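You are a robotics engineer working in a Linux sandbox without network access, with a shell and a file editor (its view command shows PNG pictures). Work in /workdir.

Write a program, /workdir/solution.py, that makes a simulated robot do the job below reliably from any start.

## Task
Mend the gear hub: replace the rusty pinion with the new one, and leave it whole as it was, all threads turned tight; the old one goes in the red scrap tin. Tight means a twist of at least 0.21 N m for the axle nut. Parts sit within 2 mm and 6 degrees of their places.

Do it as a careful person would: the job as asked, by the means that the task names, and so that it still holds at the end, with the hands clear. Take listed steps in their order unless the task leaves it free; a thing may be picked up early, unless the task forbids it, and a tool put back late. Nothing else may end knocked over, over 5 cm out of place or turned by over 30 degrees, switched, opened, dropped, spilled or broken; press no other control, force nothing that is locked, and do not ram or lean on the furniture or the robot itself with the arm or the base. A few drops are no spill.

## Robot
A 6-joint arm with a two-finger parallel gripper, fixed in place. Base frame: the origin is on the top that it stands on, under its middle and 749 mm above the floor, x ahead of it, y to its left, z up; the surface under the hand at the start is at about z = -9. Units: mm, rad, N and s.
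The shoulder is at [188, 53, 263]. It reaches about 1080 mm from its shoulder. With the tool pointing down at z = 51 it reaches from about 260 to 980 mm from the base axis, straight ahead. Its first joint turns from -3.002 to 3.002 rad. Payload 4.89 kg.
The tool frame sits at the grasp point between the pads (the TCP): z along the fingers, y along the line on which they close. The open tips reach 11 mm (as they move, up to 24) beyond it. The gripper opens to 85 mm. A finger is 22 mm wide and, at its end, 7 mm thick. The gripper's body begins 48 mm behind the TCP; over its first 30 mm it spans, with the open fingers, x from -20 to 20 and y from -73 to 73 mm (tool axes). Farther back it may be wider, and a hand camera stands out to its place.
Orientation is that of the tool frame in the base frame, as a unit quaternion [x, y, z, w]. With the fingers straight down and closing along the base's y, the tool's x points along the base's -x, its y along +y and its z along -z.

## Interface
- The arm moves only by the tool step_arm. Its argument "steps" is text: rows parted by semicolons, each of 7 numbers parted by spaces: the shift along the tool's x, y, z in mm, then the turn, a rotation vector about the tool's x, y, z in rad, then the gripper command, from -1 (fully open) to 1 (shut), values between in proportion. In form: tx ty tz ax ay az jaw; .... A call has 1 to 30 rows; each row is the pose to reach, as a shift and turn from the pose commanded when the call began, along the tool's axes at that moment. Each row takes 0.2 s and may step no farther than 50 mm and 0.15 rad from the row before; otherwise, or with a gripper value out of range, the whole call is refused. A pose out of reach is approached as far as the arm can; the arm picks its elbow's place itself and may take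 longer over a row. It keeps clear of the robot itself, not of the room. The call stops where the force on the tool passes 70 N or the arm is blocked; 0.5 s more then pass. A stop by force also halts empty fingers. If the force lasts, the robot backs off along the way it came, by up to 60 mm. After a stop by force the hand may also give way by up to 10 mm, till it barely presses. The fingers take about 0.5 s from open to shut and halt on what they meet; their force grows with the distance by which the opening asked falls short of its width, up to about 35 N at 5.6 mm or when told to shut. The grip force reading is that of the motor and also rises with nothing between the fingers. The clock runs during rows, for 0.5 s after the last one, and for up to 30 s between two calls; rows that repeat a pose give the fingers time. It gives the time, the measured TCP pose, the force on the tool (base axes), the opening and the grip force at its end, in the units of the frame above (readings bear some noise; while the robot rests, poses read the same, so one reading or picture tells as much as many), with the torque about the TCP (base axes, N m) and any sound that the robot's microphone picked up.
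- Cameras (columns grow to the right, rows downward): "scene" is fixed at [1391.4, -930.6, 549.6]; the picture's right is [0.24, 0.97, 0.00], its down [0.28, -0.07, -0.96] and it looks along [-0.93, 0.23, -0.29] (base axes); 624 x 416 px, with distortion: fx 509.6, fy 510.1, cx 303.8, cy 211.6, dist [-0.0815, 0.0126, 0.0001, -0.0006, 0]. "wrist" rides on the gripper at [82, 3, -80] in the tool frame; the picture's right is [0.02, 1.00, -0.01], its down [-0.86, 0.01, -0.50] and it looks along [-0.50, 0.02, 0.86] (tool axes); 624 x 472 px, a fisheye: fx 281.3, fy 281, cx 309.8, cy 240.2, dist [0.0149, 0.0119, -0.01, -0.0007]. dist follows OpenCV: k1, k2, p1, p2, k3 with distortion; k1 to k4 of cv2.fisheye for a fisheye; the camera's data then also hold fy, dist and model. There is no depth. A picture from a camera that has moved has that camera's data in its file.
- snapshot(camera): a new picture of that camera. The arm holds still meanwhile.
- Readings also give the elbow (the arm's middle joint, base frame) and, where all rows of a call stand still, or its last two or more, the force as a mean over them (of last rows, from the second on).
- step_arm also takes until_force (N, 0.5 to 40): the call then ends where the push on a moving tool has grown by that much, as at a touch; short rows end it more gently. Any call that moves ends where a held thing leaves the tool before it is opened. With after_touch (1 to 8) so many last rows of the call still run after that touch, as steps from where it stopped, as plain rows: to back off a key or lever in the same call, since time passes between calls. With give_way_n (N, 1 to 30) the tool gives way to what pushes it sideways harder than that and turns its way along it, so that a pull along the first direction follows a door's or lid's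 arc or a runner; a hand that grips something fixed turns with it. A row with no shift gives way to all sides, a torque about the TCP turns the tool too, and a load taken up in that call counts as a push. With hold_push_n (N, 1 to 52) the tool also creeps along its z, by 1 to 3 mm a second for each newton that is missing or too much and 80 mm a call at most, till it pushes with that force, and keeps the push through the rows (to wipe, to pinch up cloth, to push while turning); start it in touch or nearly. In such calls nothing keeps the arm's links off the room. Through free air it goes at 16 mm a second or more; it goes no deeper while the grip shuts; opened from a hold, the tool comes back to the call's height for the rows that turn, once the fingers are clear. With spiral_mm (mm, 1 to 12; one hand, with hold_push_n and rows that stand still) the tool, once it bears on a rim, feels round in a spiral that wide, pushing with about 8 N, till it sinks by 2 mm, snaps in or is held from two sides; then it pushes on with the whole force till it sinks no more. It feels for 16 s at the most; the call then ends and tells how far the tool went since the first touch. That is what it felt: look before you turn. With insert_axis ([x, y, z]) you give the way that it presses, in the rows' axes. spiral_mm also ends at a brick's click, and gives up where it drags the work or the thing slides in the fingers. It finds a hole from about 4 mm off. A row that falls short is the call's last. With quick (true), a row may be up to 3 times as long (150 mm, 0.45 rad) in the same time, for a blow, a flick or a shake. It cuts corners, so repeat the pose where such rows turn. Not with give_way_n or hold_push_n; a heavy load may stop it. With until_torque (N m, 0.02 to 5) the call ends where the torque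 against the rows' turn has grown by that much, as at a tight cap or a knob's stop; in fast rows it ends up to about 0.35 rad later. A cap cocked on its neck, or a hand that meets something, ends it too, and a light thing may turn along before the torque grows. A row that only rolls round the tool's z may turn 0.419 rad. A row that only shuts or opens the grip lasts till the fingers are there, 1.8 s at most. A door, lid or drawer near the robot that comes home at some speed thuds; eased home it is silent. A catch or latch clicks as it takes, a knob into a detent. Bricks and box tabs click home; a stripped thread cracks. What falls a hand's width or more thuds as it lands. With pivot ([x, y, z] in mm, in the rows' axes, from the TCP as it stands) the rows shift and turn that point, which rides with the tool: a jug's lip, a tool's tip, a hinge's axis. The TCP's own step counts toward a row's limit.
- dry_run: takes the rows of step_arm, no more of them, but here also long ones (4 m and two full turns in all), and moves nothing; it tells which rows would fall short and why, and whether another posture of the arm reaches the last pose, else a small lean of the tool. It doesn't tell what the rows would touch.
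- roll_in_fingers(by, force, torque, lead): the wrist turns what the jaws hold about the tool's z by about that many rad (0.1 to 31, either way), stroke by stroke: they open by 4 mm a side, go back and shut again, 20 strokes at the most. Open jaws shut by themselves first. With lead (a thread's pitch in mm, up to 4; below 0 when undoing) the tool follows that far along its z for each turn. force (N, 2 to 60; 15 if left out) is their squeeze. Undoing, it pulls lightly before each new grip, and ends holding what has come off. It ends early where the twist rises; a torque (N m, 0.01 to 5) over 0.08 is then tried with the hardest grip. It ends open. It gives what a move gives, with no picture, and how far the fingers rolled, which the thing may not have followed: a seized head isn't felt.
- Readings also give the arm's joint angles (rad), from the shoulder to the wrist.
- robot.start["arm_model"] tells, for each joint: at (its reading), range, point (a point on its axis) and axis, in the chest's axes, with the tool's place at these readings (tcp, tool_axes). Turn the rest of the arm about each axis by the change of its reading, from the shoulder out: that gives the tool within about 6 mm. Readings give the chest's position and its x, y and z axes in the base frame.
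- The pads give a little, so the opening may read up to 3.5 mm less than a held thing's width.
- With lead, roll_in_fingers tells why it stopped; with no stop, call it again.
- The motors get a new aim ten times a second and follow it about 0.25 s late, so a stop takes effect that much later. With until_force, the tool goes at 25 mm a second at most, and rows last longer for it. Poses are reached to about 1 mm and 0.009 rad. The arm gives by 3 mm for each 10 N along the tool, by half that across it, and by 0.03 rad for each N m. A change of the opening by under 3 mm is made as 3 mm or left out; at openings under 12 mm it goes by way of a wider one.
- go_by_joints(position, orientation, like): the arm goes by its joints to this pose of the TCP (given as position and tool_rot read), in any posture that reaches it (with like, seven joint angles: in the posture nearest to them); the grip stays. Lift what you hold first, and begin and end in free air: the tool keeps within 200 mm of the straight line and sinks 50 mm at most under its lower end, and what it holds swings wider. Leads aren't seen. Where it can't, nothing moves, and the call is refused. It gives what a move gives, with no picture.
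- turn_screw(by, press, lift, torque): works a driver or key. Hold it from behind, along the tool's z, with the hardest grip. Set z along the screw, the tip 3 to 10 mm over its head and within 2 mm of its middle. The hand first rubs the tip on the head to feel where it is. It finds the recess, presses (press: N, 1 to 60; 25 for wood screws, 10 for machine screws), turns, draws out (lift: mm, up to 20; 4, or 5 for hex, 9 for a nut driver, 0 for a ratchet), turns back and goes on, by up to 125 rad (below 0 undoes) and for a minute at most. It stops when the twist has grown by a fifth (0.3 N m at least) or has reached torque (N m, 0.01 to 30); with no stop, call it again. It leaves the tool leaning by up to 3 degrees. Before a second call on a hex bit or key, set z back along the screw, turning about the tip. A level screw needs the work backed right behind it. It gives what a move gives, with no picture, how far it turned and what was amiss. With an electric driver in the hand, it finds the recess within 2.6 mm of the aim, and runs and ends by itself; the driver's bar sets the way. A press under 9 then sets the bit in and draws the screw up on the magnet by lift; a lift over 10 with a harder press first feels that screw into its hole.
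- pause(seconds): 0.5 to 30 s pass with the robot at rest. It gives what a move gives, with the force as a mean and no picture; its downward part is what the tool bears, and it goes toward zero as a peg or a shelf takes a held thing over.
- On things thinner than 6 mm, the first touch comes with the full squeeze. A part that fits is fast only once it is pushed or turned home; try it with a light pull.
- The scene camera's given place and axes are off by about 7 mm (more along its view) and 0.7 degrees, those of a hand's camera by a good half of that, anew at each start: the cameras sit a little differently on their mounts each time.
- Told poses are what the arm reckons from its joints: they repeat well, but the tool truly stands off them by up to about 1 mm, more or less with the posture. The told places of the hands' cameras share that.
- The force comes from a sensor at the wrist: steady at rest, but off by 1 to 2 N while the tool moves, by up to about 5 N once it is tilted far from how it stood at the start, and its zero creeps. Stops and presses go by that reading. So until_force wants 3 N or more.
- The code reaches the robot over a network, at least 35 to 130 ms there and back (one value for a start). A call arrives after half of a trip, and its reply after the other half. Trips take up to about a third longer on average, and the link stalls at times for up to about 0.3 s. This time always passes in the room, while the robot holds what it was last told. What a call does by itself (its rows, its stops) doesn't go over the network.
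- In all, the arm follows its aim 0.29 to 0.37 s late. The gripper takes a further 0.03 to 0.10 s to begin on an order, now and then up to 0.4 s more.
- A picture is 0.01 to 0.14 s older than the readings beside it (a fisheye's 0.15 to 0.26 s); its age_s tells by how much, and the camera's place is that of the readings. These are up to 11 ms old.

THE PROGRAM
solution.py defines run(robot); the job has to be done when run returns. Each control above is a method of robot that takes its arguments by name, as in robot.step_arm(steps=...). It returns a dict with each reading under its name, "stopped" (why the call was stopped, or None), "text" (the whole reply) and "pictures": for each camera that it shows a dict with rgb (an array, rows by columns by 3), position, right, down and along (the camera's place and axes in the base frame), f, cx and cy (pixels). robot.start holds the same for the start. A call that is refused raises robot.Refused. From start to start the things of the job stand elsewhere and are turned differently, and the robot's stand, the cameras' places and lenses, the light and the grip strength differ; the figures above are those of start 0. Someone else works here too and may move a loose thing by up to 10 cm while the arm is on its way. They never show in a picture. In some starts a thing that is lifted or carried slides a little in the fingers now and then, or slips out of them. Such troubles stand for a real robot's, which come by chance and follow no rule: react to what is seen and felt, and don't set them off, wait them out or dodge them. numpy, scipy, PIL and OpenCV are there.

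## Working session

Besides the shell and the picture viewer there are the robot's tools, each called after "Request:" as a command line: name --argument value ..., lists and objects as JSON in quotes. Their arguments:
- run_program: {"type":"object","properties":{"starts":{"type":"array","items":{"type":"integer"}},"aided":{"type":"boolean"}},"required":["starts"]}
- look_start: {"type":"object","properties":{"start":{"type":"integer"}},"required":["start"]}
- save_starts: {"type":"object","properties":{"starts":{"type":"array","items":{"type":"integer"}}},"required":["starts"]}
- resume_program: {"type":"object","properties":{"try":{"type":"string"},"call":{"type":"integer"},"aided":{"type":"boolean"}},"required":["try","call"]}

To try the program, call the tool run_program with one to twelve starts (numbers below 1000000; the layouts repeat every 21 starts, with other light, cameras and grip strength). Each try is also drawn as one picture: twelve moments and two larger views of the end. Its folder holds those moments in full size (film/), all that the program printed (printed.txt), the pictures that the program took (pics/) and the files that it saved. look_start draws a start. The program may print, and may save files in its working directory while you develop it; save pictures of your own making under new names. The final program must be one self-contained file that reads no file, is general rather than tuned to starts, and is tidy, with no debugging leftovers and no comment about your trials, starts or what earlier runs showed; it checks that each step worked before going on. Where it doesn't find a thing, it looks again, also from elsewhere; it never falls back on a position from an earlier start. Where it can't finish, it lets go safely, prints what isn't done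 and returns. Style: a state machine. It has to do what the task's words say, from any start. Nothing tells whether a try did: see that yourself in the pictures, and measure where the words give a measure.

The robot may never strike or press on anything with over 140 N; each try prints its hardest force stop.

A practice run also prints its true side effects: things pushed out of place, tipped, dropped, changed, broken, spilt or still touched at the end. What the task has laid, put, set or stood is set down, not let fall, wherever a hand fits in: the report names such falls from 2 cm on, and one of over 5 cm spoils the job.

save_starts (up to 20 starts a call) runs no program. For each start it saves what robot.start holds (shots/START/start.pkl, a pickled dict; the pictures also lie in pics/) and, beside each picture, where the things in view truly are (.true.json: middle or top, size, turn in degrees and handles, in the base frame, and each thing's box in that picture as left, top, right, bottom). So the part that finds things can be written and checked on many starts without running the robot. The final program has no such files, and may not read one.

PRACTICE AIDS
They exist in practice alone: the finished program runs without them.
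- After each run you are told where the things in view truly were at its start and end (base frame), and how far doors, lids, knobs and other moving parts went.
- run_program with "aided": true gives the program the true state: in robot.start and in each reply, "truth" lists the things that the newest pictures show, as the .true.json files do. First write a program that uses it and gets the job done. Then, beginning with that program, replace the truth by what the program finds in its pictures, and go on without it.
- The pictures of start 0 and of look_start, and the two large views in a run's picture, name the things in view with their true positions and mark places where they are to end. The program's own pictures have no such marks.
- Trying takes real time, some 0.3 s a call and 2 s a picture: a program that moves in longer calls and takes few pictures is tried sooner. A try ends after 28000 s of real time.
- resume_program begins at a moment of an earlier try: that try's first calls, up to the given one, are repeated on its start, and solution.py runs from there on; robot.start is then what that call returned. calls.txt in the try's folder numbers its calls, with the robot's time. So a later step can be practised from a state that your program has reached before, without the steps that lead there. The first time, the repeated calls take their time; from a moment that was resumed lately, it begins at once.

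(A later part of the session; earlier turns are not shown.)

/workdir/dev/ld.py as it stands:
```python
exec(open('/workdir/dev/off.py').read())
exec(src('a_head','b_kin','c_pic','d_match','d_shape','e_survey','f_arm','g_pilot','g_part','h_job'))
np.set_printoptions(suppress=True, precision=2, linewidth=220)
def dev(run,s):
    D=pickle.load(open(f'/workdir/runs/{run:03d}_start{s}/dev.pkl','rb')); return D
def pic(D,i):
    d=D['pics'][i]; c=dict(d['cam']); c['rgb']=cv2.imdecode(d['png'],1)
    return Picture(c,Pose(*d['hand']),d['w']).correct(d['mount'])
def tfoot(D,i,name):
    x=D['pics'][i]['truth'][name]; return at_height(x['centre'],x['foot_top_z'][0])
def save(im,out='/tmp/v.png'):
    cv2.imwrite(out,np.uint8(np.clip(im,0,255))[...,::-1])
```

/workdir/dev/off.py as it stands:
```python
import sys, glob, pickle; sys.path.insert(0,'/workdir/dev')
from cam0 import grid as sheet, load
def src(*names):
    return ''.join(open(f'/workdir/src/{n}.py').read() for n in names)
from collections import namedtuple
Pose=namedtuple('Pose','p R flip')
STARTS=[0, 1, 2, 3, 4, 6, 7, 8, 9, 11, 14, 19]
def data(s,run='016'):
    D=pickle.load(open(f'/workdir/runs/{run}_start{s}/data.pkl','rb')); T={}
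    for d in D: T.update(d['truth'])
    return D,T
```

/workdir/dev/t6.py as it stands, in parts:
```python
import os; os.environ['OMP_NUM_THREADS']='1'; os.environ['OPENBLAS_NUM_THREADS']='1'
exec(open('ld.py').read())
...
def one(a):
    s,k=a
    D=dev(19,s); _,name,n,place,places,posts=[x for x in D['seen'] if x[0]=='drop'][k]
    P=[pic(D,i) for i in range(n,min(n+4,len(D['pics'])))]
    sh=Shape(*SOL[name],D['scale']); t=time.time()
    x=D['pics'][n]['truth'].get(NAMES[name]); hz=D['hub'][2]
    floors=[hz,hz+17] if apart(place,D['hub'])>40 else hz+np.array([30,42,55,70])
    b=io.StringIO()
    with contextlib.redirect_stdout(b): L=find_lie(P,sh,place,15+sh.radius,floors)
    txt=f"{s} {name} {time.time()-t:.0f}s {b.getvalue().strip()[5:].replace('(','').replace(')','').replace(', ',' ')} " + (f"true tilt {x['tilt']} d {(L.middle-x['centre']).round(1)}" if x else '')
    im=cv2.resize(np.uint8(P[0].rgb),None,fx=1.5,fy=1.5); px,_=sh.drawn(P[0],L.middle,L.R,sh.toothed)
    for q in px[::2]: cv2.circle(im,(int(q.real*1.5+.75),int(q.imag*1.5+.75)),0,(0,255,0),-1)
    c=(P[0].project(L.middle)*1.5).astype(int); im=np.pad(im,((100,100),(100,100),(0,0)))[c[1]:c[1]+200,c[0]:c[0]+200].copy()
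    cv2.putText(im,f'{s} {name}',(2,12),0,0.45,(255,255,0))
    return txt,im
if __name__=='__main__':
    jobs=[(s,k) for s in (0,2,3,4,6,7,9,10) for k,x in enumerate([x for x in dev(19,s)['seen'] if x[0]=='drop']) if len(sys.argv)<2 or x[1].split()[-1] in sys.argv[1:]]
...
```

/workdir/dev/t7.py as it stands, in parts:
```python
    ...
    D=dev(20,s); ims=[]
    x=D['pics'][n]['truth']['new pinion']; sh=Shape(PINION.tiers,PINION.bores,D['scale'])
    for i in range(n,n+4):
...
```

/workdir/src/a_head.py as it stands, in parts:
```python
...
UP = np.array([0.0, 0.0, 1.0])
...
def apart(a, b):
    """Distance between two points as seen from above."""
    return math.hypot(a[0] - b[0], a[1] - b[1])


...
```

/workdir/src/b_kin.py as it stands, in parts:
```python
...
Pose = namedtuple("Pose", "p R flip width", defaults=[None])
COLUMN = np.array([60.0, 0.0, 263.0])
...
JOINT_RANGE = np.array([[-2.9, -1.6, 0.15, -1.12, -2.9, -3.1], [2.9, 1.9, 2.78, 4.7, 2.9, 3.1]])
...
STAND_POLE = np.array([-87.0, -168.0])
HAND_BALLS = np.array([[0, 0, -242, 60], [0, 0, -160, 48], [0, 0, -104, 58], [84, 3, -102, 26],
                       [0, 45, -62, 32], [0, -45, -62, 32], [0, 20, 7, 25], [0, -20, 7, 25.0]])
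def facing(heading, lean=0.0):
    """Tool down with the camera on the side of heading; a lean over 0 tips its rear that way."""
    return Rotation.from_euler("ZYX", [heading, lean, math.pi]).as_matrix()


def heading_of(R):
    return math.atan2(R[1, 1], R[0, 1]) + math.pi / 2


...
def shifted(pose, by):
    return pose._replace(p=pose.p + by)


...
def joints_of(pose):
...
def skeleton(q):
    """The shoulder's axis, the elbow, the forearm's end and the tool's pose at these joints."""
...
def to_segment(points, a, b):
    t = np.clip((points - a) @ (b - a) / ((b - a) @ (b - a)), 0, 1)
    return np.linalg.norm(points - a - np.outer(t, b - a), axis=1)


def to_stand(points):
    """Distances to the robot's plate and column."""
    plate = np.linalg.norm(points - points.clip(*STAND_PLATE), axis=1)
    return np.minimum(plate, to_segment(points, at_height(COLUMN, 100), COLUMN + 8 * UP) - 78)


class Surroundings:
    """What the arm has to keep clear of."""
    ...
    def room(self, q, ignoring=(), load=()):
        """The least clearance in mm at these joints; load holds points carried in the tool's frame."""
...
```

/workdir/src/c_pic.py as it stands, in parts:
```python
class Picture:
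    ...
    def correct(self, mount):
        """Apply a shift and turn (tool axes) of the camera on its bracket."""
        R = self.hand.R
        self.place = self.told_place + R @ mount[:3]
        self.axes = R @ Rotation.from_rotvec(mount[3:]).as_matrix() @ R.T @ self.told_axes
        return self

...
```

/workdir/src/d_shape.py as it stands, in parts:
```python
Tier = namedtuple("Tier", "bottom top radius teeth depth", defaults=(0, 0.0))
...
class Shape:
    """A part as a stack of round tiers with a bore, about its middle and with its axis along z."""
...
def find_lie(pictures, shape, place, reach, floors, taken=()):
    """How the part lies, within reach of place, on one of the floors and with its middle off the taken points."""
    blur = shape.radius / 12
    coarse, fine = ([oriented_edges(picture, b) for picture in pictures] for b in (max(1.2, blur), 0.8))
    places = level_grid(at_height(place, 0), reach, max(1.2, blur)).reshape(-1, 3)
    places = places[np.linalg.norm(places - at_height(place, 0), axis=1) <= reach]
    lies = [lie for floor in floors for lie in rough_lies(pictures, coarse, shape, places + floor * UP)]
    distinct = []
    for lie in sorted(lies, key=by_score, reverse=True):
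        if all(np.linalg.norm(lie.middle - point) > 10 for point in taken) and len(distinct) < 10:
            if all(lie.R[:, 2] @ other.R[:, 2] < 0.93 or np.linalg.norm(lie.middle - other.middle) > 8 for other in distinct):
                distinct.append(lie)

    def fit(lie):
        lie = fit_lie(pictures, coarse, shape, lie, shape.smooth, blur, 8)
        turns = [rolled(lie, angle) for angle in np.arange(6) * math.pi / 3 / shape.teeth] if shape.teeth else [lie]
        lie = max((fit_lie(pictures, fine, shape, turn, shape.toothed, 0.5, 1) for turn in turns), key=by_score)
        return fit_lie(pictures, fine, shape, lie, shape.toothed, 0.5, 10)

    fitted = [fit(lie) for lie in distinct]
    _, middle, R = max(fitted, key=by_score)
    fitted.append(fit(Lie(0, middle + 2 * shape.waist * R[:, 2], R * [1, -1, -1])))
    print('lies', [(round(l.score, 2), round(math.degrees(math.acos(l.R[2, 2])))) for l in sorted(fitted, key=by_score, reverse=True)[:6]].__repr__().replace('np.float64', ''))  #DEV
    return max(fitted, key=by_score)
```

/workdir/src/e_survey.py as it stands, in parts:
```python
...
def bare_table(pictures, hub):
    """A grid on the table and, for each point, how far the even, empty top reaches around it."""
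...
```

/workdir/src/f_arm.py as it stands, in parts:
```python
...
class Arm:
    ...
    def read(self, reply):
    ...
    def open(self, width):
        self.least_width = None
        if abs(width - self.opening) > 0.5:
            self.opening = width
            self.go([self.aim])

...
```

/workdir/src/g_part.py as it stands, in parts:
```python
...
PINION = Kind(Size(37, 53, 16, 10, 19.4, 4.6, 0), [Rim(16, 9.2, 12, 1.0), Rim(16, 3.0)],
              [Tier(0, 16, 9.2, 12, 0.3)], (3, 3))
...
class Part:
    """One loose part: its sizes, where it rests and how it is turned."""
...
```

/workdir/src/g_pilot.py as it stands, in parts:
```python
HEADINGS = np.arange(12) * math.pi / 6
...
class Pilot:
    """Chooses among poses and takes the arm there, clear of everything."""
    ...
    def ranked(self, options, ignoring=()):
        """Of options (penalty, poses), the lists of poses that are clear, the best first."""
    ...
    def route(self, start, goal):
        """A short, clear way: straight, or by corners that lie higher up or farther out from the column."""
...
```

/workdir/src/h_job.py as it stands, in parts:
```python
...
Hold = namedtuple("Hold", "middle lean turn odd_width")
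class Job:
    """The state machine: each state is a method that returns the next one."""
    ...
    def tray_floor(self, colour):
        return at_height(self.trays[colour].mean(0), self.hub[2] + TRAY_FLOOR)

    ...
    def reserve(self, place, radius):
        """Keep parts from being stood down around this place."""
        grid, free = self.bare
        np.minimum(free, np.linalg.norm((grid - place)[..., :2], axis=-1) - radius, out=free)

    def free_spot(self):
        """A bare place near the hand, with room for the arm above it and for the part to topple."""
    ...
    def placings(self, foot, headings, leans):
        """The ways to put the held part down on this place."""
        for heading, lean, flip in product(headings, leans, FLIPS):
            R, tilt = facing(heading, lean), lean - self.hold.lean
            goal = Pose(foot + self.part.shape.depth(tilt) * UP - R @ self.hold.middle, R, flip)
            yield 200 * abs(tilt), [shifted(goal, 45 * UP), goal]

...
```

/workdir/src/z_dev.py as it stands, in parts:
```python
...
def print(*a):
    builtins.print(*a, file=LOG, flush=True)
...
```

View /tmp/v.png

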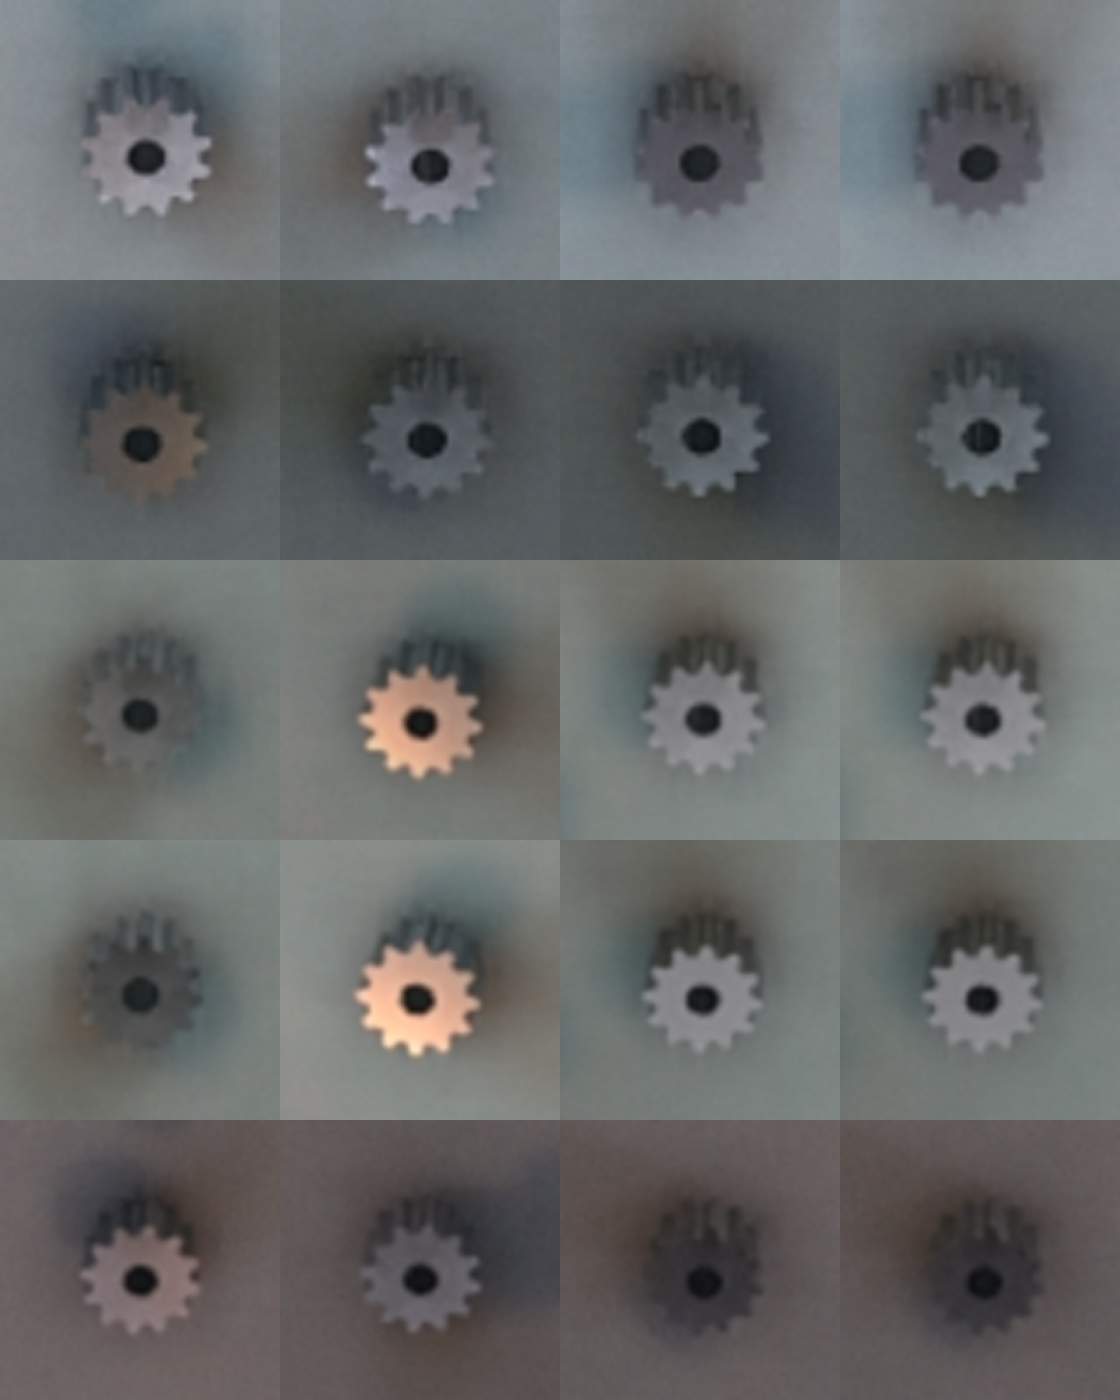

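```bash
cd /workdir/dev && cat > t8.py <<'E'
import os; os.environ['OMP_NUM_THREADS']='1'; os.environ['OPENBLAS_NUM_THREADS']='1'
import sys
txt=open('ld.py').read(); exec(txt)
cv2.setNumThreads(1)
import io, contextlib
BL,DEP=float(sys.argv[1]),float(sys.argv[2])
exec(open('/workdir/src/d_shape.py').read().replace('for b in (max(1.2, blur), 0.8)',f'for b in (max({BL}, blur), 0.8)'))
jobs=[(20,s,n,'new pinion') for s,n in ((3,32),(1,34),(10,41),(10,45),(10,65),(11,63),(10,32),(10,36),(10,57),(10,61),(10,69),(10,73))]
for s in (0,2,3,4,6,7,9,10):
    jobs+=[(19,s,x[2],x[1]) for x in dev(19,s)['seen'] if x[0]=='drop' and 'pinion' in x[1]]
def one(a):
    run,s,n,name=a
    D=dev(run,s); place=[x for x in D['seen'] if x[0] in('drop','lie') and x[2]==n][0][3]
    P=[pic(D,i) for i in range(n,min(n+3,len(D['pics'])))]
    sh=Shape([Tier(0,16,9.2,12,DEP)],(3,3),D['scale']); t=time.time()
    x=D['pics'][n]['truth'].get(name); hz=D['hub'][2]
    floors=[hz+2,hz+17] if apart(place,D['hub'])>40 else hz+np.array([17,30,37,53])
    b=io.StringIO()
    with contextlib.redirect_stdout(b): L=find_lie(P,sh,place,20+sh.radius,floors)
    return f"{run} {s} {name[:3]} {time.time()-t:.0f}s {b.getvalue().strip()[5:].replace('(','').replace(')','').replace(', ',' ')} " + (f"true tilt {x['tilt']} d {(L.middle-x['centre']).round(1)}" if x else '')
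if __name__=='__main__':
    from multiprocessing import Pool
    for t in Pool(2).map(one,jobs): print(t)
E
python3 t8.py 2 1.0; echo; python3 t8.py 1.2 1.0
```

```text
20 3 new 5s [0.37 179 0.34 3 0.28 4 0.18 10 -0.13 156 -0.14 155] true tilt 0 d [-0.7  0.3  0.1]
20 1 new 5s [0.46 179 0.46 2 0.37 5 0.29 6 0.18 169 0.17 10] true tilt 0 d [-0.4 -0.2 -0.6]
20 10 new 5s [0.42 179 0.41 1 0.2 173 0.19 170 0.18 10 0.14 13] true tilt 0 d [-0.1 -0.5 -0.8]
20 10 new 5s [0.41 1 0.39 178 0.16 9 0.11 169 0.11 13 -0.24 24] true tilt 0 d [-0.2 -0.4 -1.1]
20 10 new 5s [0.47 0 0.46 180 0.46 179 0.21 172 0.17 13 0.16 168] true tilt 0 d [ 0.1 -0.2 -0.8]
20 11 new 6s [0.47 180 0.44 1 0.42 177 0.21 8 0.17 170 0.14 11] true tilt 0 d [-0.2 -0.3 -0.3]
20 10 new 5s [0.24 87 0.23 93 0.2 99 -0.17 75 -0.21 82 -0.25 91] true tilt 90 d [-1.   0.1 -0.1]
20 10 new 5s [0.37 93 0.35 94 0.34 87 0.33 87 0.29 89 0.22 80] true tilt 90 d [ 0.1 -0.5 -1.2]
20 10 new 6s [-0.04 100 -0.05 81 -0.07 105 -0.09 78 -0.14 93 -0.17 90] true tilt 0 d [137.9 -41.5   5.7]
20 10 new 5s [-0.25 86 -0.26 94 -0.26 82 -0.27 75 -0.28 95 -0.29 86] true tilt 0 d [ 32.3 136.8   2.2]
20 10 new 5s [-0.08 71 -0.09 110 -0.16 71 -0.17 67 -0.18 113 -0.22 89] true tilt 0 d [413.9 357.   19. ]
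20 10 new 6s [0.21 176 0.21 4 0.18 176 0.18 4 0.16 7 0.08 171] true tilt 0 d [255.8 125.5  36.9]
19 7 rus 5s [0.13 179 0.13 179 0.13 179 0.13 1 0.12 2 0.08 6] true tilt 180 d [ 0.7  0.3 -0.9]
19 7 new 5s [0.14 87 0.1 92 0.1 92 0.0 82 -0.01 110 -0.01 73] true tilt 90 d [-1.  -0.3 -1. ]

20 3 new 5s [-0.14 156 -0.16 26 -0.2 111 -0.2 66 -0.22 50 -0.23 130] true tilt 0 d [0.5 2.6 3.4]
20 1 new 5s [0.46 179 0.35 5 -0.06 160 -0.21 30 -0.21 154 -0.23 146] true tilt 0 d [-0.5 -0.3 -0.7]
20 10 new 5s [0.43 179 0.18 9 -0.13 24 -0.23 107 -0.35 177 -0.36 28] true tilt 0 d [-0.1 -0.4 -0.8]
20 10 new 5s [0.41 1 0.4 179 0.14 10 -0.18 28 -0.25 104 -0.28 67] true tilt 0 d [-0.1 -0.3 -1.1]
20 10 new 5s [0.46 0 0.46 180 0.46 180 0.14 166 -0.13 29 -0.21 60] true tilt 0 d [ 0.2 -0.1 -0.8]
20 11 new 5s [0.47 180 0.46 1 0.44 1 0.16 168 0.08 167 -0.06 23] true tilt 0 d [-0.2 -0.3 -0.3]
20 10 new 5s [0.25 83 0.23 95 0.17 95 0.16 80 -0.17 108 -0.18 75] true tilt 90 d [-1.4  0.   0. ]
20 10 new 5s [0.37 93 0.37 93 0.32 87 0.24 78 0.23 102 0.16 75] true tilt 90 d [ 0.1 -0.5 -1.2]
20 10 new 5s [-0.05 80 -0.05 100 -0.07 78 -0.1 84 -0.1 105 -0.16 104] true tilt 0 d [137.9 -41.8   5.9]
20 10 new 5s [-0.17 77 -0.17 85 -0.18 106 -0.19 88 -0.19 104 -0.2 70] true tilt 0 d [ 28.2 130.    2.9]
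20 10 new 5s [-0.08 71 -0.1 108 -0.21 89 -0.22 62 -0.22 81 -0.23 130] true tilt 0 d [414. 357.  19.]
20 10 new 6s [0.23 178 0.22 3 0.2 4 0.19 6 0.14 177 0.12 3] true tilt 0 d [255.8 125.1  37. ]
19 7 rus 5s [0.13 179 0.13 179 0.13 1 0.13 2 0.08 178 0.06 165] true tilt 180 d [ 0.7  0.3 -0.9]
19 7 new 5s [0.14 88 0.1 92 0.1 92 -0.02 71 -0.03 109 -0.03 110] true tilt 90 d [-0.9 -0.4 -1. ]
```

```bash
cd /workdir/dev && python3 t8.py 2 0.7; cat > t9.py <<'E'
exec(open('ld.py').read())
D=dev(20,6); W=Surroundings(); W.__dict__.update(D['world'])
print(D['hub'],{k:(v[0].round(),round(v[1])) for k,v in W.posts.items()})
for lean in (-0.45,-0.6,-0.75):
  for z in (32.9,78.7,93.3):
    pose=Pose(np.array([71.3,-284.9,z]) if z>40 else np.array([59.8,-276.3,z]),facing(math.radians(140),lean),1)
    q=joints_of(pose); print(lean,z,q,W.room(q))
E
python3 t9.py
```

```text
20 3 new 5s [0.38 179 0.35 4 0.29 4 0.15 13 -0.08 156 -0.1 155] true tilt 0 d [-0.8  0.3 -0. ]
20 1 new 5s [0.47 1 0.47 179 0.35 6 0.3 7 0.19 11 0.18 168] true tilt 0 d [-0.3 -0.2 -0.7]
20 10 new 5s [0.42 179 0.41 1 0.24 7 0.22 172 0.2 169 0.2 11] true tilt 0 d [-0.1 -0.4 -0.9]
20 10 new 5s [0.42 1 0.41 178 0.21 8 0.17 13 0.16 167 -0.19 29] true tilt 0 d [-0.2 -0.4 -1.1]
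20 10 new 5s [0.49 0 0.48 180 0.48 180 0.22 170 0.21 13 0.17 164] true tilt 0 d [ 0.1 -0.2 -0.8]
20 11 new 5s [0.51 180 0.49 1 0.46 177 0.27 8 0.24 171 0.2 12] true tilt 0 d [-0.2 -0.3 -0.4]
20 10 new 5s [0.31 83 0.29 94 0.25 99 -0.14 75 -0.17 89 -0.22 91] true tilt 90 d [-1.4  0.   0.1]
20 10 new 5s [0.41 94 0.39 86 0.39 87 0.34 89 0.28 101 0.25 80] true tilt 90 d [ 0.2 -0.4 -1.3]
20 10 new 5s [-0.02 105 -0.03 75 -0.04 77 -0.04 93 -0.09 66 -0.11 91] true tilt 0 d [175.9 -66.7   4.1]
20 10 new 5s [-0.19 86 -0.21 94 -0.21 81 -0.22 75 -0.23 93 -0.23 85] true tilt 0 d [ 31.9 136.9   2.4]
20 10 new 5s [-0.03 108 -0.04 72 -0.11 72 -0.12 146 -0.12 35 -0.14 67] true tilt 0 d [414.  356.9  18.8]
20 10 new 6s [0.31 176 0.3 5 0.29 176 0.25 8 0.23 5 0.18 169] true tilt 0 d [255.7 125.4  36.8]
19 7 rus 5s [0.32 179 0.32 179 0.32 177 0.31 1 0.31 2 0.31 176] true tilt 180 d [ 0.8  0.4 -0.9]
19 7 new 5s [0.17 88 0.14 92 0.14 92 0.03 83 0.03 109 0.02 69] true tilt 90 d [-0.9 -0.2 -1.4]
[ 261.95 -225.73   -1.5 ] {'hub': (array([ 262., -226.,   -1.]), 47), 'nut': (array([ 201., -361.,   -2.]), 16), 'sprocket': (array([368., -91.,  -2.]), 39), 'carrier': (array([ 263., -422.,   -2.]), 23), 'shell': (array([368.,  44.,  -2.]), 47), 'gear ring': (array([ 126., -436.,   -2.]), 35), 'rusty pinion': (array([ 474., -172.,    2.]), 10)}
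-0.45 32.9 [-1.73  0.37  2.58  2.7   1.95 -0.98] 21.162608329623936
-0.45 78.7 [-1.69  0.19  2.53  2.46  1.94 -0.95] 36.6219779458487
-0.45 93.3 [-1.69  0.14  2.52  2.4   1.94 -0.95] 36.621977945848585
-0.6 32.9 [-1.65  0.42  2.5   2.54  2.05 -0.86] 26.330601579313395
-0.6 78.7 [-1.62  0.26  2.45  2.32  2.04 -0.83] 36.03849483701276
-0.6 93.3 [-1.62  0.22  2.44  2.26  2.04 -0.83] 36.03849483701299
-0.75 32.9 [-1.59  0.48  2.41  2.36  2.13 -0.74] 30.993234911601974
-0.75 78.7 [-1.56  0.34  2.37  2.16  2.12 -0.71] 35.51206849304481
-0.75 93.3 [-1.56  0.3   2.36  2.11  2.12 -0.71] 35.512068493044694
```

```bash
cd /workdir/dev && grep -n swing ../runs/020_start*/log.txt | cut -c1-200; cat > t9.py <<'E'
exec(open('ld.py').read())
D=dev(20,6); W=Surroundings(); W.__dict__.update(D['world'])
def why(self,q,ignoring=(),load=()):
        left, elbow, end, tool = skeleton(q)
        hand, girth = tool.p + HAND_BALLS[:, :3] @ tool.R.T, HAND_BALLS[:, 3]
        forearm = np.linspace(elbow, end, 6)
        g = dict(lo=400 * (q - JOINT_RANGE[0]), hi=400 * (JOINT_RANGE[1] - q),
                stand=to_stand(hand) - girth, endstand=to_stand(end[None]) - 69,
                sh=to_segment(hand, COLUMN, COLUMN + 142 * left) - 76 - girth,
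                up=to_segment(hand, COLUMN + 138 * left, elbow + 138 * left) - 55 - girth,
                pole=np.linalg.norm(hand[:, :2] - STAND_POLE, axis=1) - 50 - girth,
                fpole=np.linalg.norm(forearm[:, :2] - STAND_POLE, axis=1) - 86)
        k=min(g,key=lambda k:g[k].min()); return k,int(g[k].argmin()),round(g[k].min()),round(self.room(q))
for lean in (-0.45,-0.6,-0.75):
  for z in (32.9,78.7,93.3):
    pose=Pose(np.array([71.3,-284.9,z]) if z>40 else np.array([59.8,-276.3,z]),facing(math.radians(140),lean),-1)
    q=joints_of(pose); print(lean,z,q,why(W,q))
start=Pose(np.array([71.3,-284.9,93.]),facing(math.radians(140),-0.6),-1)
for k in range(20):
    p=shifted(start,UP*20*k); print(p.p,why(W,joints_of(p)))
E
python3 t9.py
```

```text
../runs/020_start1/log.txt:237:    . 328 n0 swing p[379.9 -82.2 200. ] e[0. 0. 0.] r0 h-128 F[-0.8, 0.3, -1.0] T0.01 w27.5 q6 1.57 
../runs/020_start3/log.txt:219:    . 330 n0 swing p[379.5  81.6 200.1] e[0. 0. 0.] r0 h80 F[0.5, 0.4, -0.3] T-0.01 w28.5 q6 -1.57 
../runs/020_start3/log.txt:450:    . 683 n0 swing p[349.4 158.  200.3] e[0. 0. 0.] r0 h95 F[0.3, 0.0, -0.1] T-0.01 w46.6 q6 1.57 
../runs/020_start6/log.txt:217:    . 319 n0 swing p[ 301.3 -225.3  199.5] e[0. 0. 0.] r0 h-157 F[0.5, -0.3, 0.0] T-0.02 w28.3 q6 1.57 
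-0.45 32.9 [-1.73  0.7   2.05 -0.64 -1.95  2.16] ('stand', 4, 21, 21)
-0.45 78.7 [-1.69  0.61  2.02 -0.77 -1.94  2.2 ] ('stand', 6, 37, 37)
-0.45 93.3 [-1.69  0.57  2.02 -0.81 -1.94  2.2 ] ('stand', 6, 37, 37)
-0.6 32.9 [-1.65  0.8   1.97 -0.75 -2.05  2.28] ('stand', 4, 26, 26)
-0.6 78.7 [-1.62  0.71  1.95 -0.88 -2.04  2.31] ('stand', 6, 36, 36)
-0.6 93.3 [-1.62  0.67  1.95 -0.91 -2.04  2.31] ('stand', 6, 36, 36)
-0.75 32.9 [-1.59  0.9   1.9  -0.88 -2.13  2.4 ] ('stand', 4, 31, 31)
-0.75 78.7 [-1.56  0.81  1.88 -0.99 -2.12  2.43] ('stand', 6, 36, 36)
-0.75 93.3 [-1.56  0.78  1.89 -1.02 -2.12  2.43] ('stand', 6, 36, 36)
[  71.3 -284.9   93. ] ('stand', 6, 36, 36)
[  71.3 -284.9  113. ] ('stand', 6, 36, 36)
[  71.3 -284.9  133. ] ('stand', 6, 42, 42)
[  71.3 -284.9  153. ] ('lo', 3, 30, 30)
[  71.3 -284.9  173. ] ('lo', 3, 11, 11)
[  71.3 -284.9  193. ] ('lo', 3, -8, -8)
[  71.3 -284.9  213. ] ('lo', 3, -28, -28)
[  71.3 -284.9  233. ] ('lo', 3, -47, -47)
[  71.3 -284.9  253. ] ('lo', 3, -67, -67)
[  71.3 -284.9  273. ] ('lo', 3, -87, -87)
[  71.3 -284.9  293. ] ('hi', 3, -78, -78)
[  71.3 -284.9  313. ] ('hi', 3, -58, -58)
[  71.3 -284.9  333. ] ('hi', 3, -38, -38)
[  71.3 -284.9  353. ] ('hi', 3, -18, -18)
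[  71.3 -284.9  373. ] ('hi', 3, 3, 3)
[  71.3 -284.9  393. ] ('hi', 3, 23, 23)
[  71.3 -284.9  413. ] ('hi', 3, 43, 43)
[  71.3 -284.9  433. ] ('fpole', 1, 54, 54)
[  71.3 -284.9  453. ] ('fpole', 1, 55, 55)
[  71.3 -284.9  473. ] ('fpole', 1, 55, 55)
```

```bash
cd /workdir/dev && cat > mock.py <<'E'
exec(open('/workdir/dev/ld.py').read())
def why(self,q,ignoring=(),load=()):
        left, elbow, end, tool = skeleton(q)
        hand, girth = tool.p + HAND_BALLS[:, :3] @ tool.R.T, HAND_BALLS[:, 3]
        forearm = np.linspace(elbow, end, 6)
        g = dict(lo=400 * (q - JOINT_RANGE[0]), hi=400 * (JOINT_RANGE[1] - q),
                stand=to_stand(hand) - girth, endstand=to_stand(end[None]) - 69,
                sh=to_segment(hand, COLUMN, COLUMN + 142 * left) - 76 - girth,
                up=to_segment(hand, COLUMN + 138 * left, elbow + 138 * left) - 55 - girth,
                pole=np.linalg.norm(hand[:, :2] - STAND_POLE, axis=1) - 50 - girth,
                fpole=np.linalg.norm(forearm[:, :2] - STAND_POLE, axis=1) - 86)
        k=min(g,key=lambda k:g[k].min()); return k,int(g[k].argmin()),round(g[k].min()),round(self.room(q))
class MArm:
    def __init__(s,pose): s.set(pose); s.rows_=0
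    def set(s,pose): s.pose=s.aim=pose; s.roll=joints_of(pose)[5]
    def go(s,poses): s.set(poses[-1]); s.rows_+=len(poses)
    def swing(s,g): print('swing',g.p); s.set(g)
    def reaches(s,p): return True
def mjob(D,pose):
    J=Job.__new__(Job); P=Pilot.__new__(Pilot); W=Surroundings(); W.__dict__.update(D['world'])
    P.arm=J.arm=MArm(pose); P.world=W; P.load=[]; P.eye=np.array([82,3,-80.]); J.pilot=P; J.posts=W.posts
    J.hub,J.scale,J.grey,J.trays,J.holder=D['hub'],D['scale'],D['grey'],D['trays'],D['holder']
    J.survey=[pic(D,i).correct(D['pics'][-1]['mount']) for i,p in enumerate(D['pics']) if p['state']=='look_over_table'][-8:]
    J.bare=bare_table(J.survey,J.hub); J.reserve(J.hub,85)
    for c in J.trays: J.reserve(J.tray_floor(c),70 if c=='red' else 125)
    return J
E
cat > t9.py <<'E'
exec(open('mock.py').read())
D=dev(20,6); start=Pose(np.array([71.3,-284.9,93.]),facing(math.radians(140),-0.6),-1)
J=mjob(D,start); J.plan=[(Part('new pinion',PINION,J.scale),'hub')]; J.hold=Hold(np.array([0,0,22.]),-0.6,0,20)
spot=J.free_spot(); print(spot)
for hover,goal in J.pilot.ranked(J.placings(spot,HEADINGS,[-0.6]))[:4]:
    print(hover.p,np.degrees(heading_of(hover.R)),hover.flip)
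    t=time.time()
    try: print(len(J.pilot.route(start,hover)))
    except NoRoom as e: print(e)
    print(time.time()-t)
E
python3 t9.py
```

```text
[471.95 -45.73  -1.5 ]
[478.16 -34.97  70.06] 239.99999999999997 -1
no clear way leads to the place
0.6593654155731201
[461.19 -51.94  70.06] 29.999999999999993 -1
no clear way leads to the place
1.0117230415344238
[465.74 -34.97  70.06] -59.999999999999986 -1
31
0.6912779808044434
[465.74 -56.48  70.06] 59.999999999999986 1
27
0.198683500289917
```

```bash
cd /workdir/runs && grep -n -B8 -A22 'locate: no clear' 020_start3/log.txt | cut -c1-150 | head -50; echo; awk '/== locate new pinion/{f=1} /== check_upright/{if(f)exit} f' 020_start10/log.txt | cut -c1-170
```

```text
380-    . 580 n10 until_f=4 p[370.8 -13.4  85.6] e[0. 0. 0.] r0 h-90 F[0.8, 0.2, 0.9] T0.01 w58.5 q6 1.09 row 7: force was asked; the commanded pose n
381-felt -0.49
382-    . 581 n1  p[370.9 -13.3  89.9] e[0.1 0.1 0.3] r0 h-90 F[0.4, 0.2, -0.5] T-0.01 w58.5 q6 1.09 
383-    . 584 n15 until_f=20 p[370.6 -13.4 162.2] e[-0.2  0.  -0.3] r0 h-90 F[0.2, -0.1, -0.4] T0.0 w58.5 q6 1.09 
384-== locate carrier
385-    . 586 n1  p[370.6 -13.4 162.1] e[-0.2  0.  -0.4] r0 h-90 F[0.2, -0.2, -0.3] T-0.01 w32.6 q6 1.09 
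386-    . 587 n3  p[374.8  63.5 164.6] e[-0.2 -0.1  0.2] r4 h-90 F[0.6, -0.4, 0.4] T-0.01 w32.6 q6 1.34 
387-  seen 0.48 moved [ 0.25 -0.68] phase 0.9 pic 47 [('hub shell', [-0.2, 0.4, -0.3], -102.0, 0)]
388:locate: no clear way leads to the place
389-== back_off carrier
390-    . 589 n1  p[374.8  63.5 164.5] e[-0.2 -0.1  0.1] r8 h-90 F[0.8, -0.2, -0.1] T0.0 w38.5 q6 1.34 
391-== locate carrier
392-    . 590 n1  p[374.8  63.5 164.5] e[-0.2 -0.1  0.1] r8 h-90 F[0.8, -0.5, -0.2] T0.0 w32.6 q6 1.34 
393-    . 591 n1  p[374.8  63.5 164.5] e[-0.3  0.1  0.1] r8 h-90 F[0.7, -0.4, 0.0] T0.0 w32.6 q6 1.34 
394-  seen 0.49 moved [ 0.19 -0.24] phase -0.4 pic 48 [('hub shell', [-0.2, 0.6, -0.3], -102.0, 0)]
395:locate: no clear way leads to the place
396-== back_off carrier
397-    . 593 n1  p[374.8  63.5 164.5] e[-0.3  0.1  0.1] r8 h-90 F[0.9, -0.4, -0.1] T-0.01 w38.5 q6 1.34 
398-== search carrier
399-    . 594 n1  p[374.8  63.5 164.4] e[-0.3  0.1  0. ] r8 h-90 F[0.7, -0.4, -0.1] T-0.01 w85.1 q6 1.34 
400-    . 599 n15  p[ 457.1 -138.6   97.5] e[-0.6 -0.3  0.1] r5 h-120 F[0.8, 0.1, 0.5] T0.0 w85.1 q6 1.43 
401-    . 603 n15  p[ 433.6 -143.    97.4] e[-0.   0.2 -0. ] r4 h-0 F[0.4, 0.3, 0.1] T0.01 w85.1 q6 -0.70 
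402-    . 608 n21  p[ 449.9 -161.5   97.4] e[ 0.  0. -0.] r4 h120 F[0.5, -0.2, 0.1] T0.0 w85.1 q6 -2.81 
403-    . 610 n1  p[ 449.9 -161.3   97.6] e[0.  0.2 0.2] r4 h120 F[0.6, -0.1, 0.7] T0.01 w85.1 q6 -2.81 
404-lies [((0.62), 1), ((0.42), 178), ((0.3), 174), ((0.28), 11), ((0.2), 168), ((0.2), 34)]
405-  LIE 0.62 [  76. -135.   14.] tilt 1 pic 49 true [  76. -135.   14.] 0
406-== locate carrier
407-    . 617 n1  p[ 449.1 -161.9   97.7] e[-0.8 -0.4  0.3] r4 h120 F[0.2, 0.2, 0.4] T0.01 w32.6 q6 -2.81 
408-    . 618 n4  p[404.6 -81.5 164.7] e[-0.4  0.2  0.3] r3 h120 F[0.6, -0.4, 0.2] T-0.01 w32.6 q6 -2.72 
409-  seen 0.52 moved [-0.11 -0.43] phase 0.3 pic 53 [('hub shell', [-0.4, 0.4, -0.3], -102.0, 0)]
410-    . 621 n6  p[ 480.8 -216.8  106.9] e[-0.4 -0.4  0.1] r5 h120 F[0.2, 0.2, 0.1] T0.0 w32.6 q6 -2.86 
411-  seen 0.55 moved [0.2  0.85] phase 1.2 pic 54 [('sprocket carrier', [0.1, 1.0, -0.1], -104.0, 0)]
412-== grasp carrier
413-    . 629 n23  p[ 446.4 -147.1   97.6] e[-0.7 -0.1  0.2] r6 h-0 F[0.7, 0.2, 0.5] T0.01 w32.6 q6 -0.69 
414-    . 632 n9 until_f=8 p[ 446.4 -147.1   55.2] e[-0.7 -0.1  0.6] r7 h-0 F[0.6, 0.0, 0.3] T0.0 w32.6 q6 -0.69 
415-    . 632 n1  p[ 447.9 -147.1   54.1] e[ 0.2 -0.2  0. ] r10 h0 F[0.6, 0.1, 0.4] T0.01 w32.6 q6 -0.70 
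416-    . 633 n1  p[ 447.1 -146.5   55.1] e[0.2 0.4 0.5] r6 h0 F[0.2, -0.3, 0.7] T0.0 w32.6 q6 -0.69 
417-    . 634 n1  p[ 446.6 -147.7   54.2] e[-0.2 -0.3  0.1] r7 h-0 F[0.4, 0.1, 0.2] T0.01 w32.6 q6 -0.69 

== locate new pinion
    . 372 n8  p[ 464.3 -346.9  162.1] e[ 0.8  0.3 -0.6] r10 h120 F[1.5, 0.2, 0.2] T0.0 w28.4 q6 0.08 
  seen 0.63 moved [-0.35  0.3 ] phase -0.2 pic 29 [('hub holder', [-0.0, 0.1, -1.8], 161.0, 0)]
seats [-48.96  71.04 191.04] [0.47 0.21 0.5 ] [20.5 14.7 21.6] [-0.27  0.32] [-0.27 -0.48] [0.06 0.03] [1.05 1.03 1.01]
    . 375 n9  p[ 232.  -324.9   97.2] e[ 1.  -1.1 -0.6] r6 h90 F[0.7, -0.1, 0.5] T0.02 w28.4 q6 0.11 
  seen 0.70 moved [-12.04 -15.89] phase 11.0 pic 30 [('new pinion', [0.1, -0.7, -1.8], 91.0, 0)]
    . 377 n1  p[ 219.8 -340.5   97.3] e[ 0.9 -0.8 -0.5] r6 h90 F[1.9, 0.8, 0.5] T0.0 w28.4 q6 0.07 
  seen 0.68 moved [0.23 0.07] phase 11.1 pic 31 [('new pinion', [0.3, -0.6, -1.8], 91.0, 0)]
green score 0.60
== grasp new pinion
    . 383 n20  p[ 219.  -277.9   79.6] e[ 0.6 -0.6 -0.1] r7 h-118 F[0.0, -0.5, 0.8] T-0.01 w28.4 q6 -2.64 
    . 386 n9 until_f=8 p[ 223.1 -272.1   40. ] e[ 1.  -1.5  0.1] r9 h-118 F[0.5, 0.3, 0.9] T0.01 w28.4 q6 -2.62 
    . 386 n1  p[ 221.5 -270.8   40. ] e[ 0.4 -1.8  0.2] r8 h-118 F[1.5, 0.1, 0.7] T0.02 w28.4 q6 -2.64 
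    . 388 n1  p[ 222.3 -270.1   40. ] e[ 0.7 -1.3  0.3] r11 h-118 F[0.9, -0.2, -0.2] T0.02 w28.4 q6 -2.64 
    . 388 n1  p[ 222.1 -269.8   38.9] e[ 0.7 -0.6 -0.7] r8 h-119 F[2.0, 0.3, 0.5] T0.04 w28.4 q6 -2.62 
    . 391 n9 until_f=5 p[ 223.8 -267.3   22.6] e[ 0.8 -1.   0.1] r7 h-119 F[1.2, -0.2, 1.1] T0.03 w28.4 q6 -2.61 
    . 392 n1  p[ 223.7 -267.3   22.6] e[ 0.8 -0.6  0. ] r8 h-119 F[0.7, 0.2, -0.1] T0.01 w28.4 q6 -2.63 
    . 393 n1  p[ 223.7 -267.4   22.5] e[ 0.8 -0.7 -0.1] r7 h-119 F[0.5, 0.3, 0.6] T-0.01 w18.8 q6 -2.63 
== lift new pinion
    . 396 n10 until_f=20 p[ 221.3 -272.    71.4] e[0. 0. 0.] r0 h-118 F[1.0, -0.3, -0.1] T0.0 w0.0 q6 -2.64 row 10: the held thing left the tool; the commande
lift: the part left the fingers
== search new pinion
    . 397 n1  p[ 221.3 -271.6   71.5] e[0.  0.4 0.1] r1 h-119 F[1.0, -0.3, 0.0] T0.01 w28.0 q6 -2.64 
    . 398 n2 until_f=20 p[ 221.3 -271.7   78.5] e[ 0.   0.3 -0.1] r1 h-119 F[1.3, 0.4, 0.0] T0.0 w28.0 q6 -2.64 
    . 400 n1  p[ 221.3 -271.7   78.4] e[ 0.   0.3 -0.2] r1 h-119 F[0.9, 0.4, 0.2] T-0.01 w84.8 q6 -2.64 
    . 401 n2  p[ 236.6 -256.9   82.4] e[-0.5  0.1  0.4] r5 h-120 F[1.5, -0.3, 0.5] T0.0 w84.8 q6 -2.46 
    . 405 n15  p[ 226.3 -287.5   81.8] e[-0.1  0.1 -0.2] r5 h120 F[0.9, 1.1, 0.6] T0.01 w84.8 q6 -0.42 
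    . 410 n15  p[ 204.9 -263.2   82.3] e[-0.3 -0.1  0.3] r6 h-0 F[1.1, -0.5, 0.4] T0.01 w84.8 q6 1.61 
    . 412 n4  p[ 204.5 -273.    81.7] e[-0.  -0.3 -0.3] r4 h30 F[0.7, -0.2, -0.3] T0.0 w84.8 q6 1.08 
lies [((0.36), 81), ((0.35), 100), ((0.33), 99), ((0.33), 98), ((0.3), 80), ((-0.09), 84)]
  LIE 0.36 [-183.   25.   15.] tilt 81 pic 32 true [-181.   25.   15.] 90
    . 419 n1  p[ 230.  -257.1   81.6] e[-0.2  0.5 -0.4] r2 h30 F[1.0, -0.1, 0.2] T-0.01 w84.8 q6 1.18 
    . 423 n15  p[ 260.4 -268.    82.1] e[-0.4  0.2  0.1] r4 h150 F[1.2, 0.2, 0.3] T0.0 w84.8 q6 -0.81 
    . 428 n15  p[ 254.7 -236.1   81.7] e[-0.   0.3 -0.3] r6 h-90 F[1.4, -0.5, 0.4] T-0.01 w84.8 q6 -2.91 
    . 429 n1  p[ 254.6 -236.2   81.7] e[-0.1  0.2 -0.3] r6 h-90 F[1.2, -0.8, 0.3] T0.0 w84.8 q6 -2.90 
lies [((0.52), 93), ((0.52), 93), ((0.49), 87), ((0.49), 87), ((0.49), 87), ((0.48), 87)]
  LIE 0.52 [-181.   25.   13.] tilt 93 pic 36 true [-181.   25.   15.] 90
== grasp new pinion
    . 438 n11  p[ 281.1 -248.4   76.6] e[-0.4 -0.   0.2] r2 h-169 F[1.8, 0.3, 0.1] T0.03 w84.8 q6 -1.11 
    . 440 n1  p[ 281.3 -248.4   76.5] e[-0.2 -0.   0.1] r3 h-169 F[1.7, 0.1, 0.0] T0.03 w27.2 q6 -1.11 
    . 442 n7 until_f=8 p[ 266.5 -251.    46.1] e[-0.4  0.2  0.3] r3 h-169 F[2.6, -0.5, 0.9] T-0.02 w27.2 q6 -1.15 
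    . 443 n1  p[ 267.2 -251.4   45.7] e[-0.2  0.   0.3] r6 h-169 F[2.1, 0.2, 0.8] T0.02 w27.2 q6 -1.15 
    . 446 n13 until_f=5 p[ 257.2 -253.4   24. ] e[ 0.1 -0.   0.2] r6 h-169 F[2.2, -0.1, 0.5] T0.01 w27.2 q6 -1.18 
    . 447 n1  p[ 256.5 -252.6   23.8] e[-0.1  0.6 -0.2] r1 h-169 F[1.9, 0.4, 0.5] T0.05 w27.2 q6 -1.17 
    . 448 n1  p[ 256.7 -254.3   24.9] e[-0.1 -0.6  0.5] r6 h-169 F[1.4, -0.1, 0.5] T0.02 w27.2 q6 -1.18 
    . 449 n1  p[ 256.7 -253.    23.8] e[-0.1 -0.4  0.2] r5 h-169 F[1.5, 1.0, 0.4] T0.07 w27.2 q6 -1.16 
    . 450 n1  p[ 256.7 -252.9   23.9] e[-0.1 -0.3  0.3] r6 h-169 F[1.0, 1.2, 1.4] T0.1 w19.6 q6 -1.16 
== lift new pinion
    . 453 n10 until_f=20 p[ 267.2 -250.1   71.2] e[-0.4  0.5  0.1] r6 h-169 F[0.6, -0.5, 1.1] T-0.02 w19.6 q6 -1.13 
== park new pinion
    . 457 n11  p[ 183.5 -427.9   61.8] e[-0.2 -0.7  0.5] r5 h-120 F[-0.1, 0.7, 0.5] T-0.08 w19.6 q6 -2.84 
  true in hand [1.03 0.86 0.12] tilt 26 yaw 80.0
share green 0.0
share red 0.0
    . 460 n7 until_f=6 p[ 183.5 -427.8   28.5] e[-0.2 -0.6  0.2] r6 h-120 F[-0.8, 0.2, 0.9] T-0.1 w19.6 q6 -2.84 
    . 462 n17 until_f=4 p[ 183.7 -427.3   17.3] e[0. 0. 0.] r0 h-120 F[-1.5, 0.6, 1.3] T-0.18 w19.6 q6 -2.84 row 12: force was asked; the commanded pose now li
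down 1.01
    . 464 n1  p[ 183.8 -427.3   17.2] e[ 0.1  0.  -0.1] r10 h-120 F[-1.2, 0.0, 1.8] T-0.13 w27.2 q6 -2.84 
    . 466 n7 until_f=20 p[ 173.  -445.5   44.9] e[-0.   0.1 -0.2] r10 h-120 F[-1.0, 0.2, 0.9] T-0.15 w27.2 q6 -2.85 
    . 468 n6 until_f=20 p[ 173.  -445.5   74.2] e[-0.   0.1 -0.3] r10 h-120 F[-0.9, 0.4, 0.4] T-0.14 w27.2 q6 -2.85 
```

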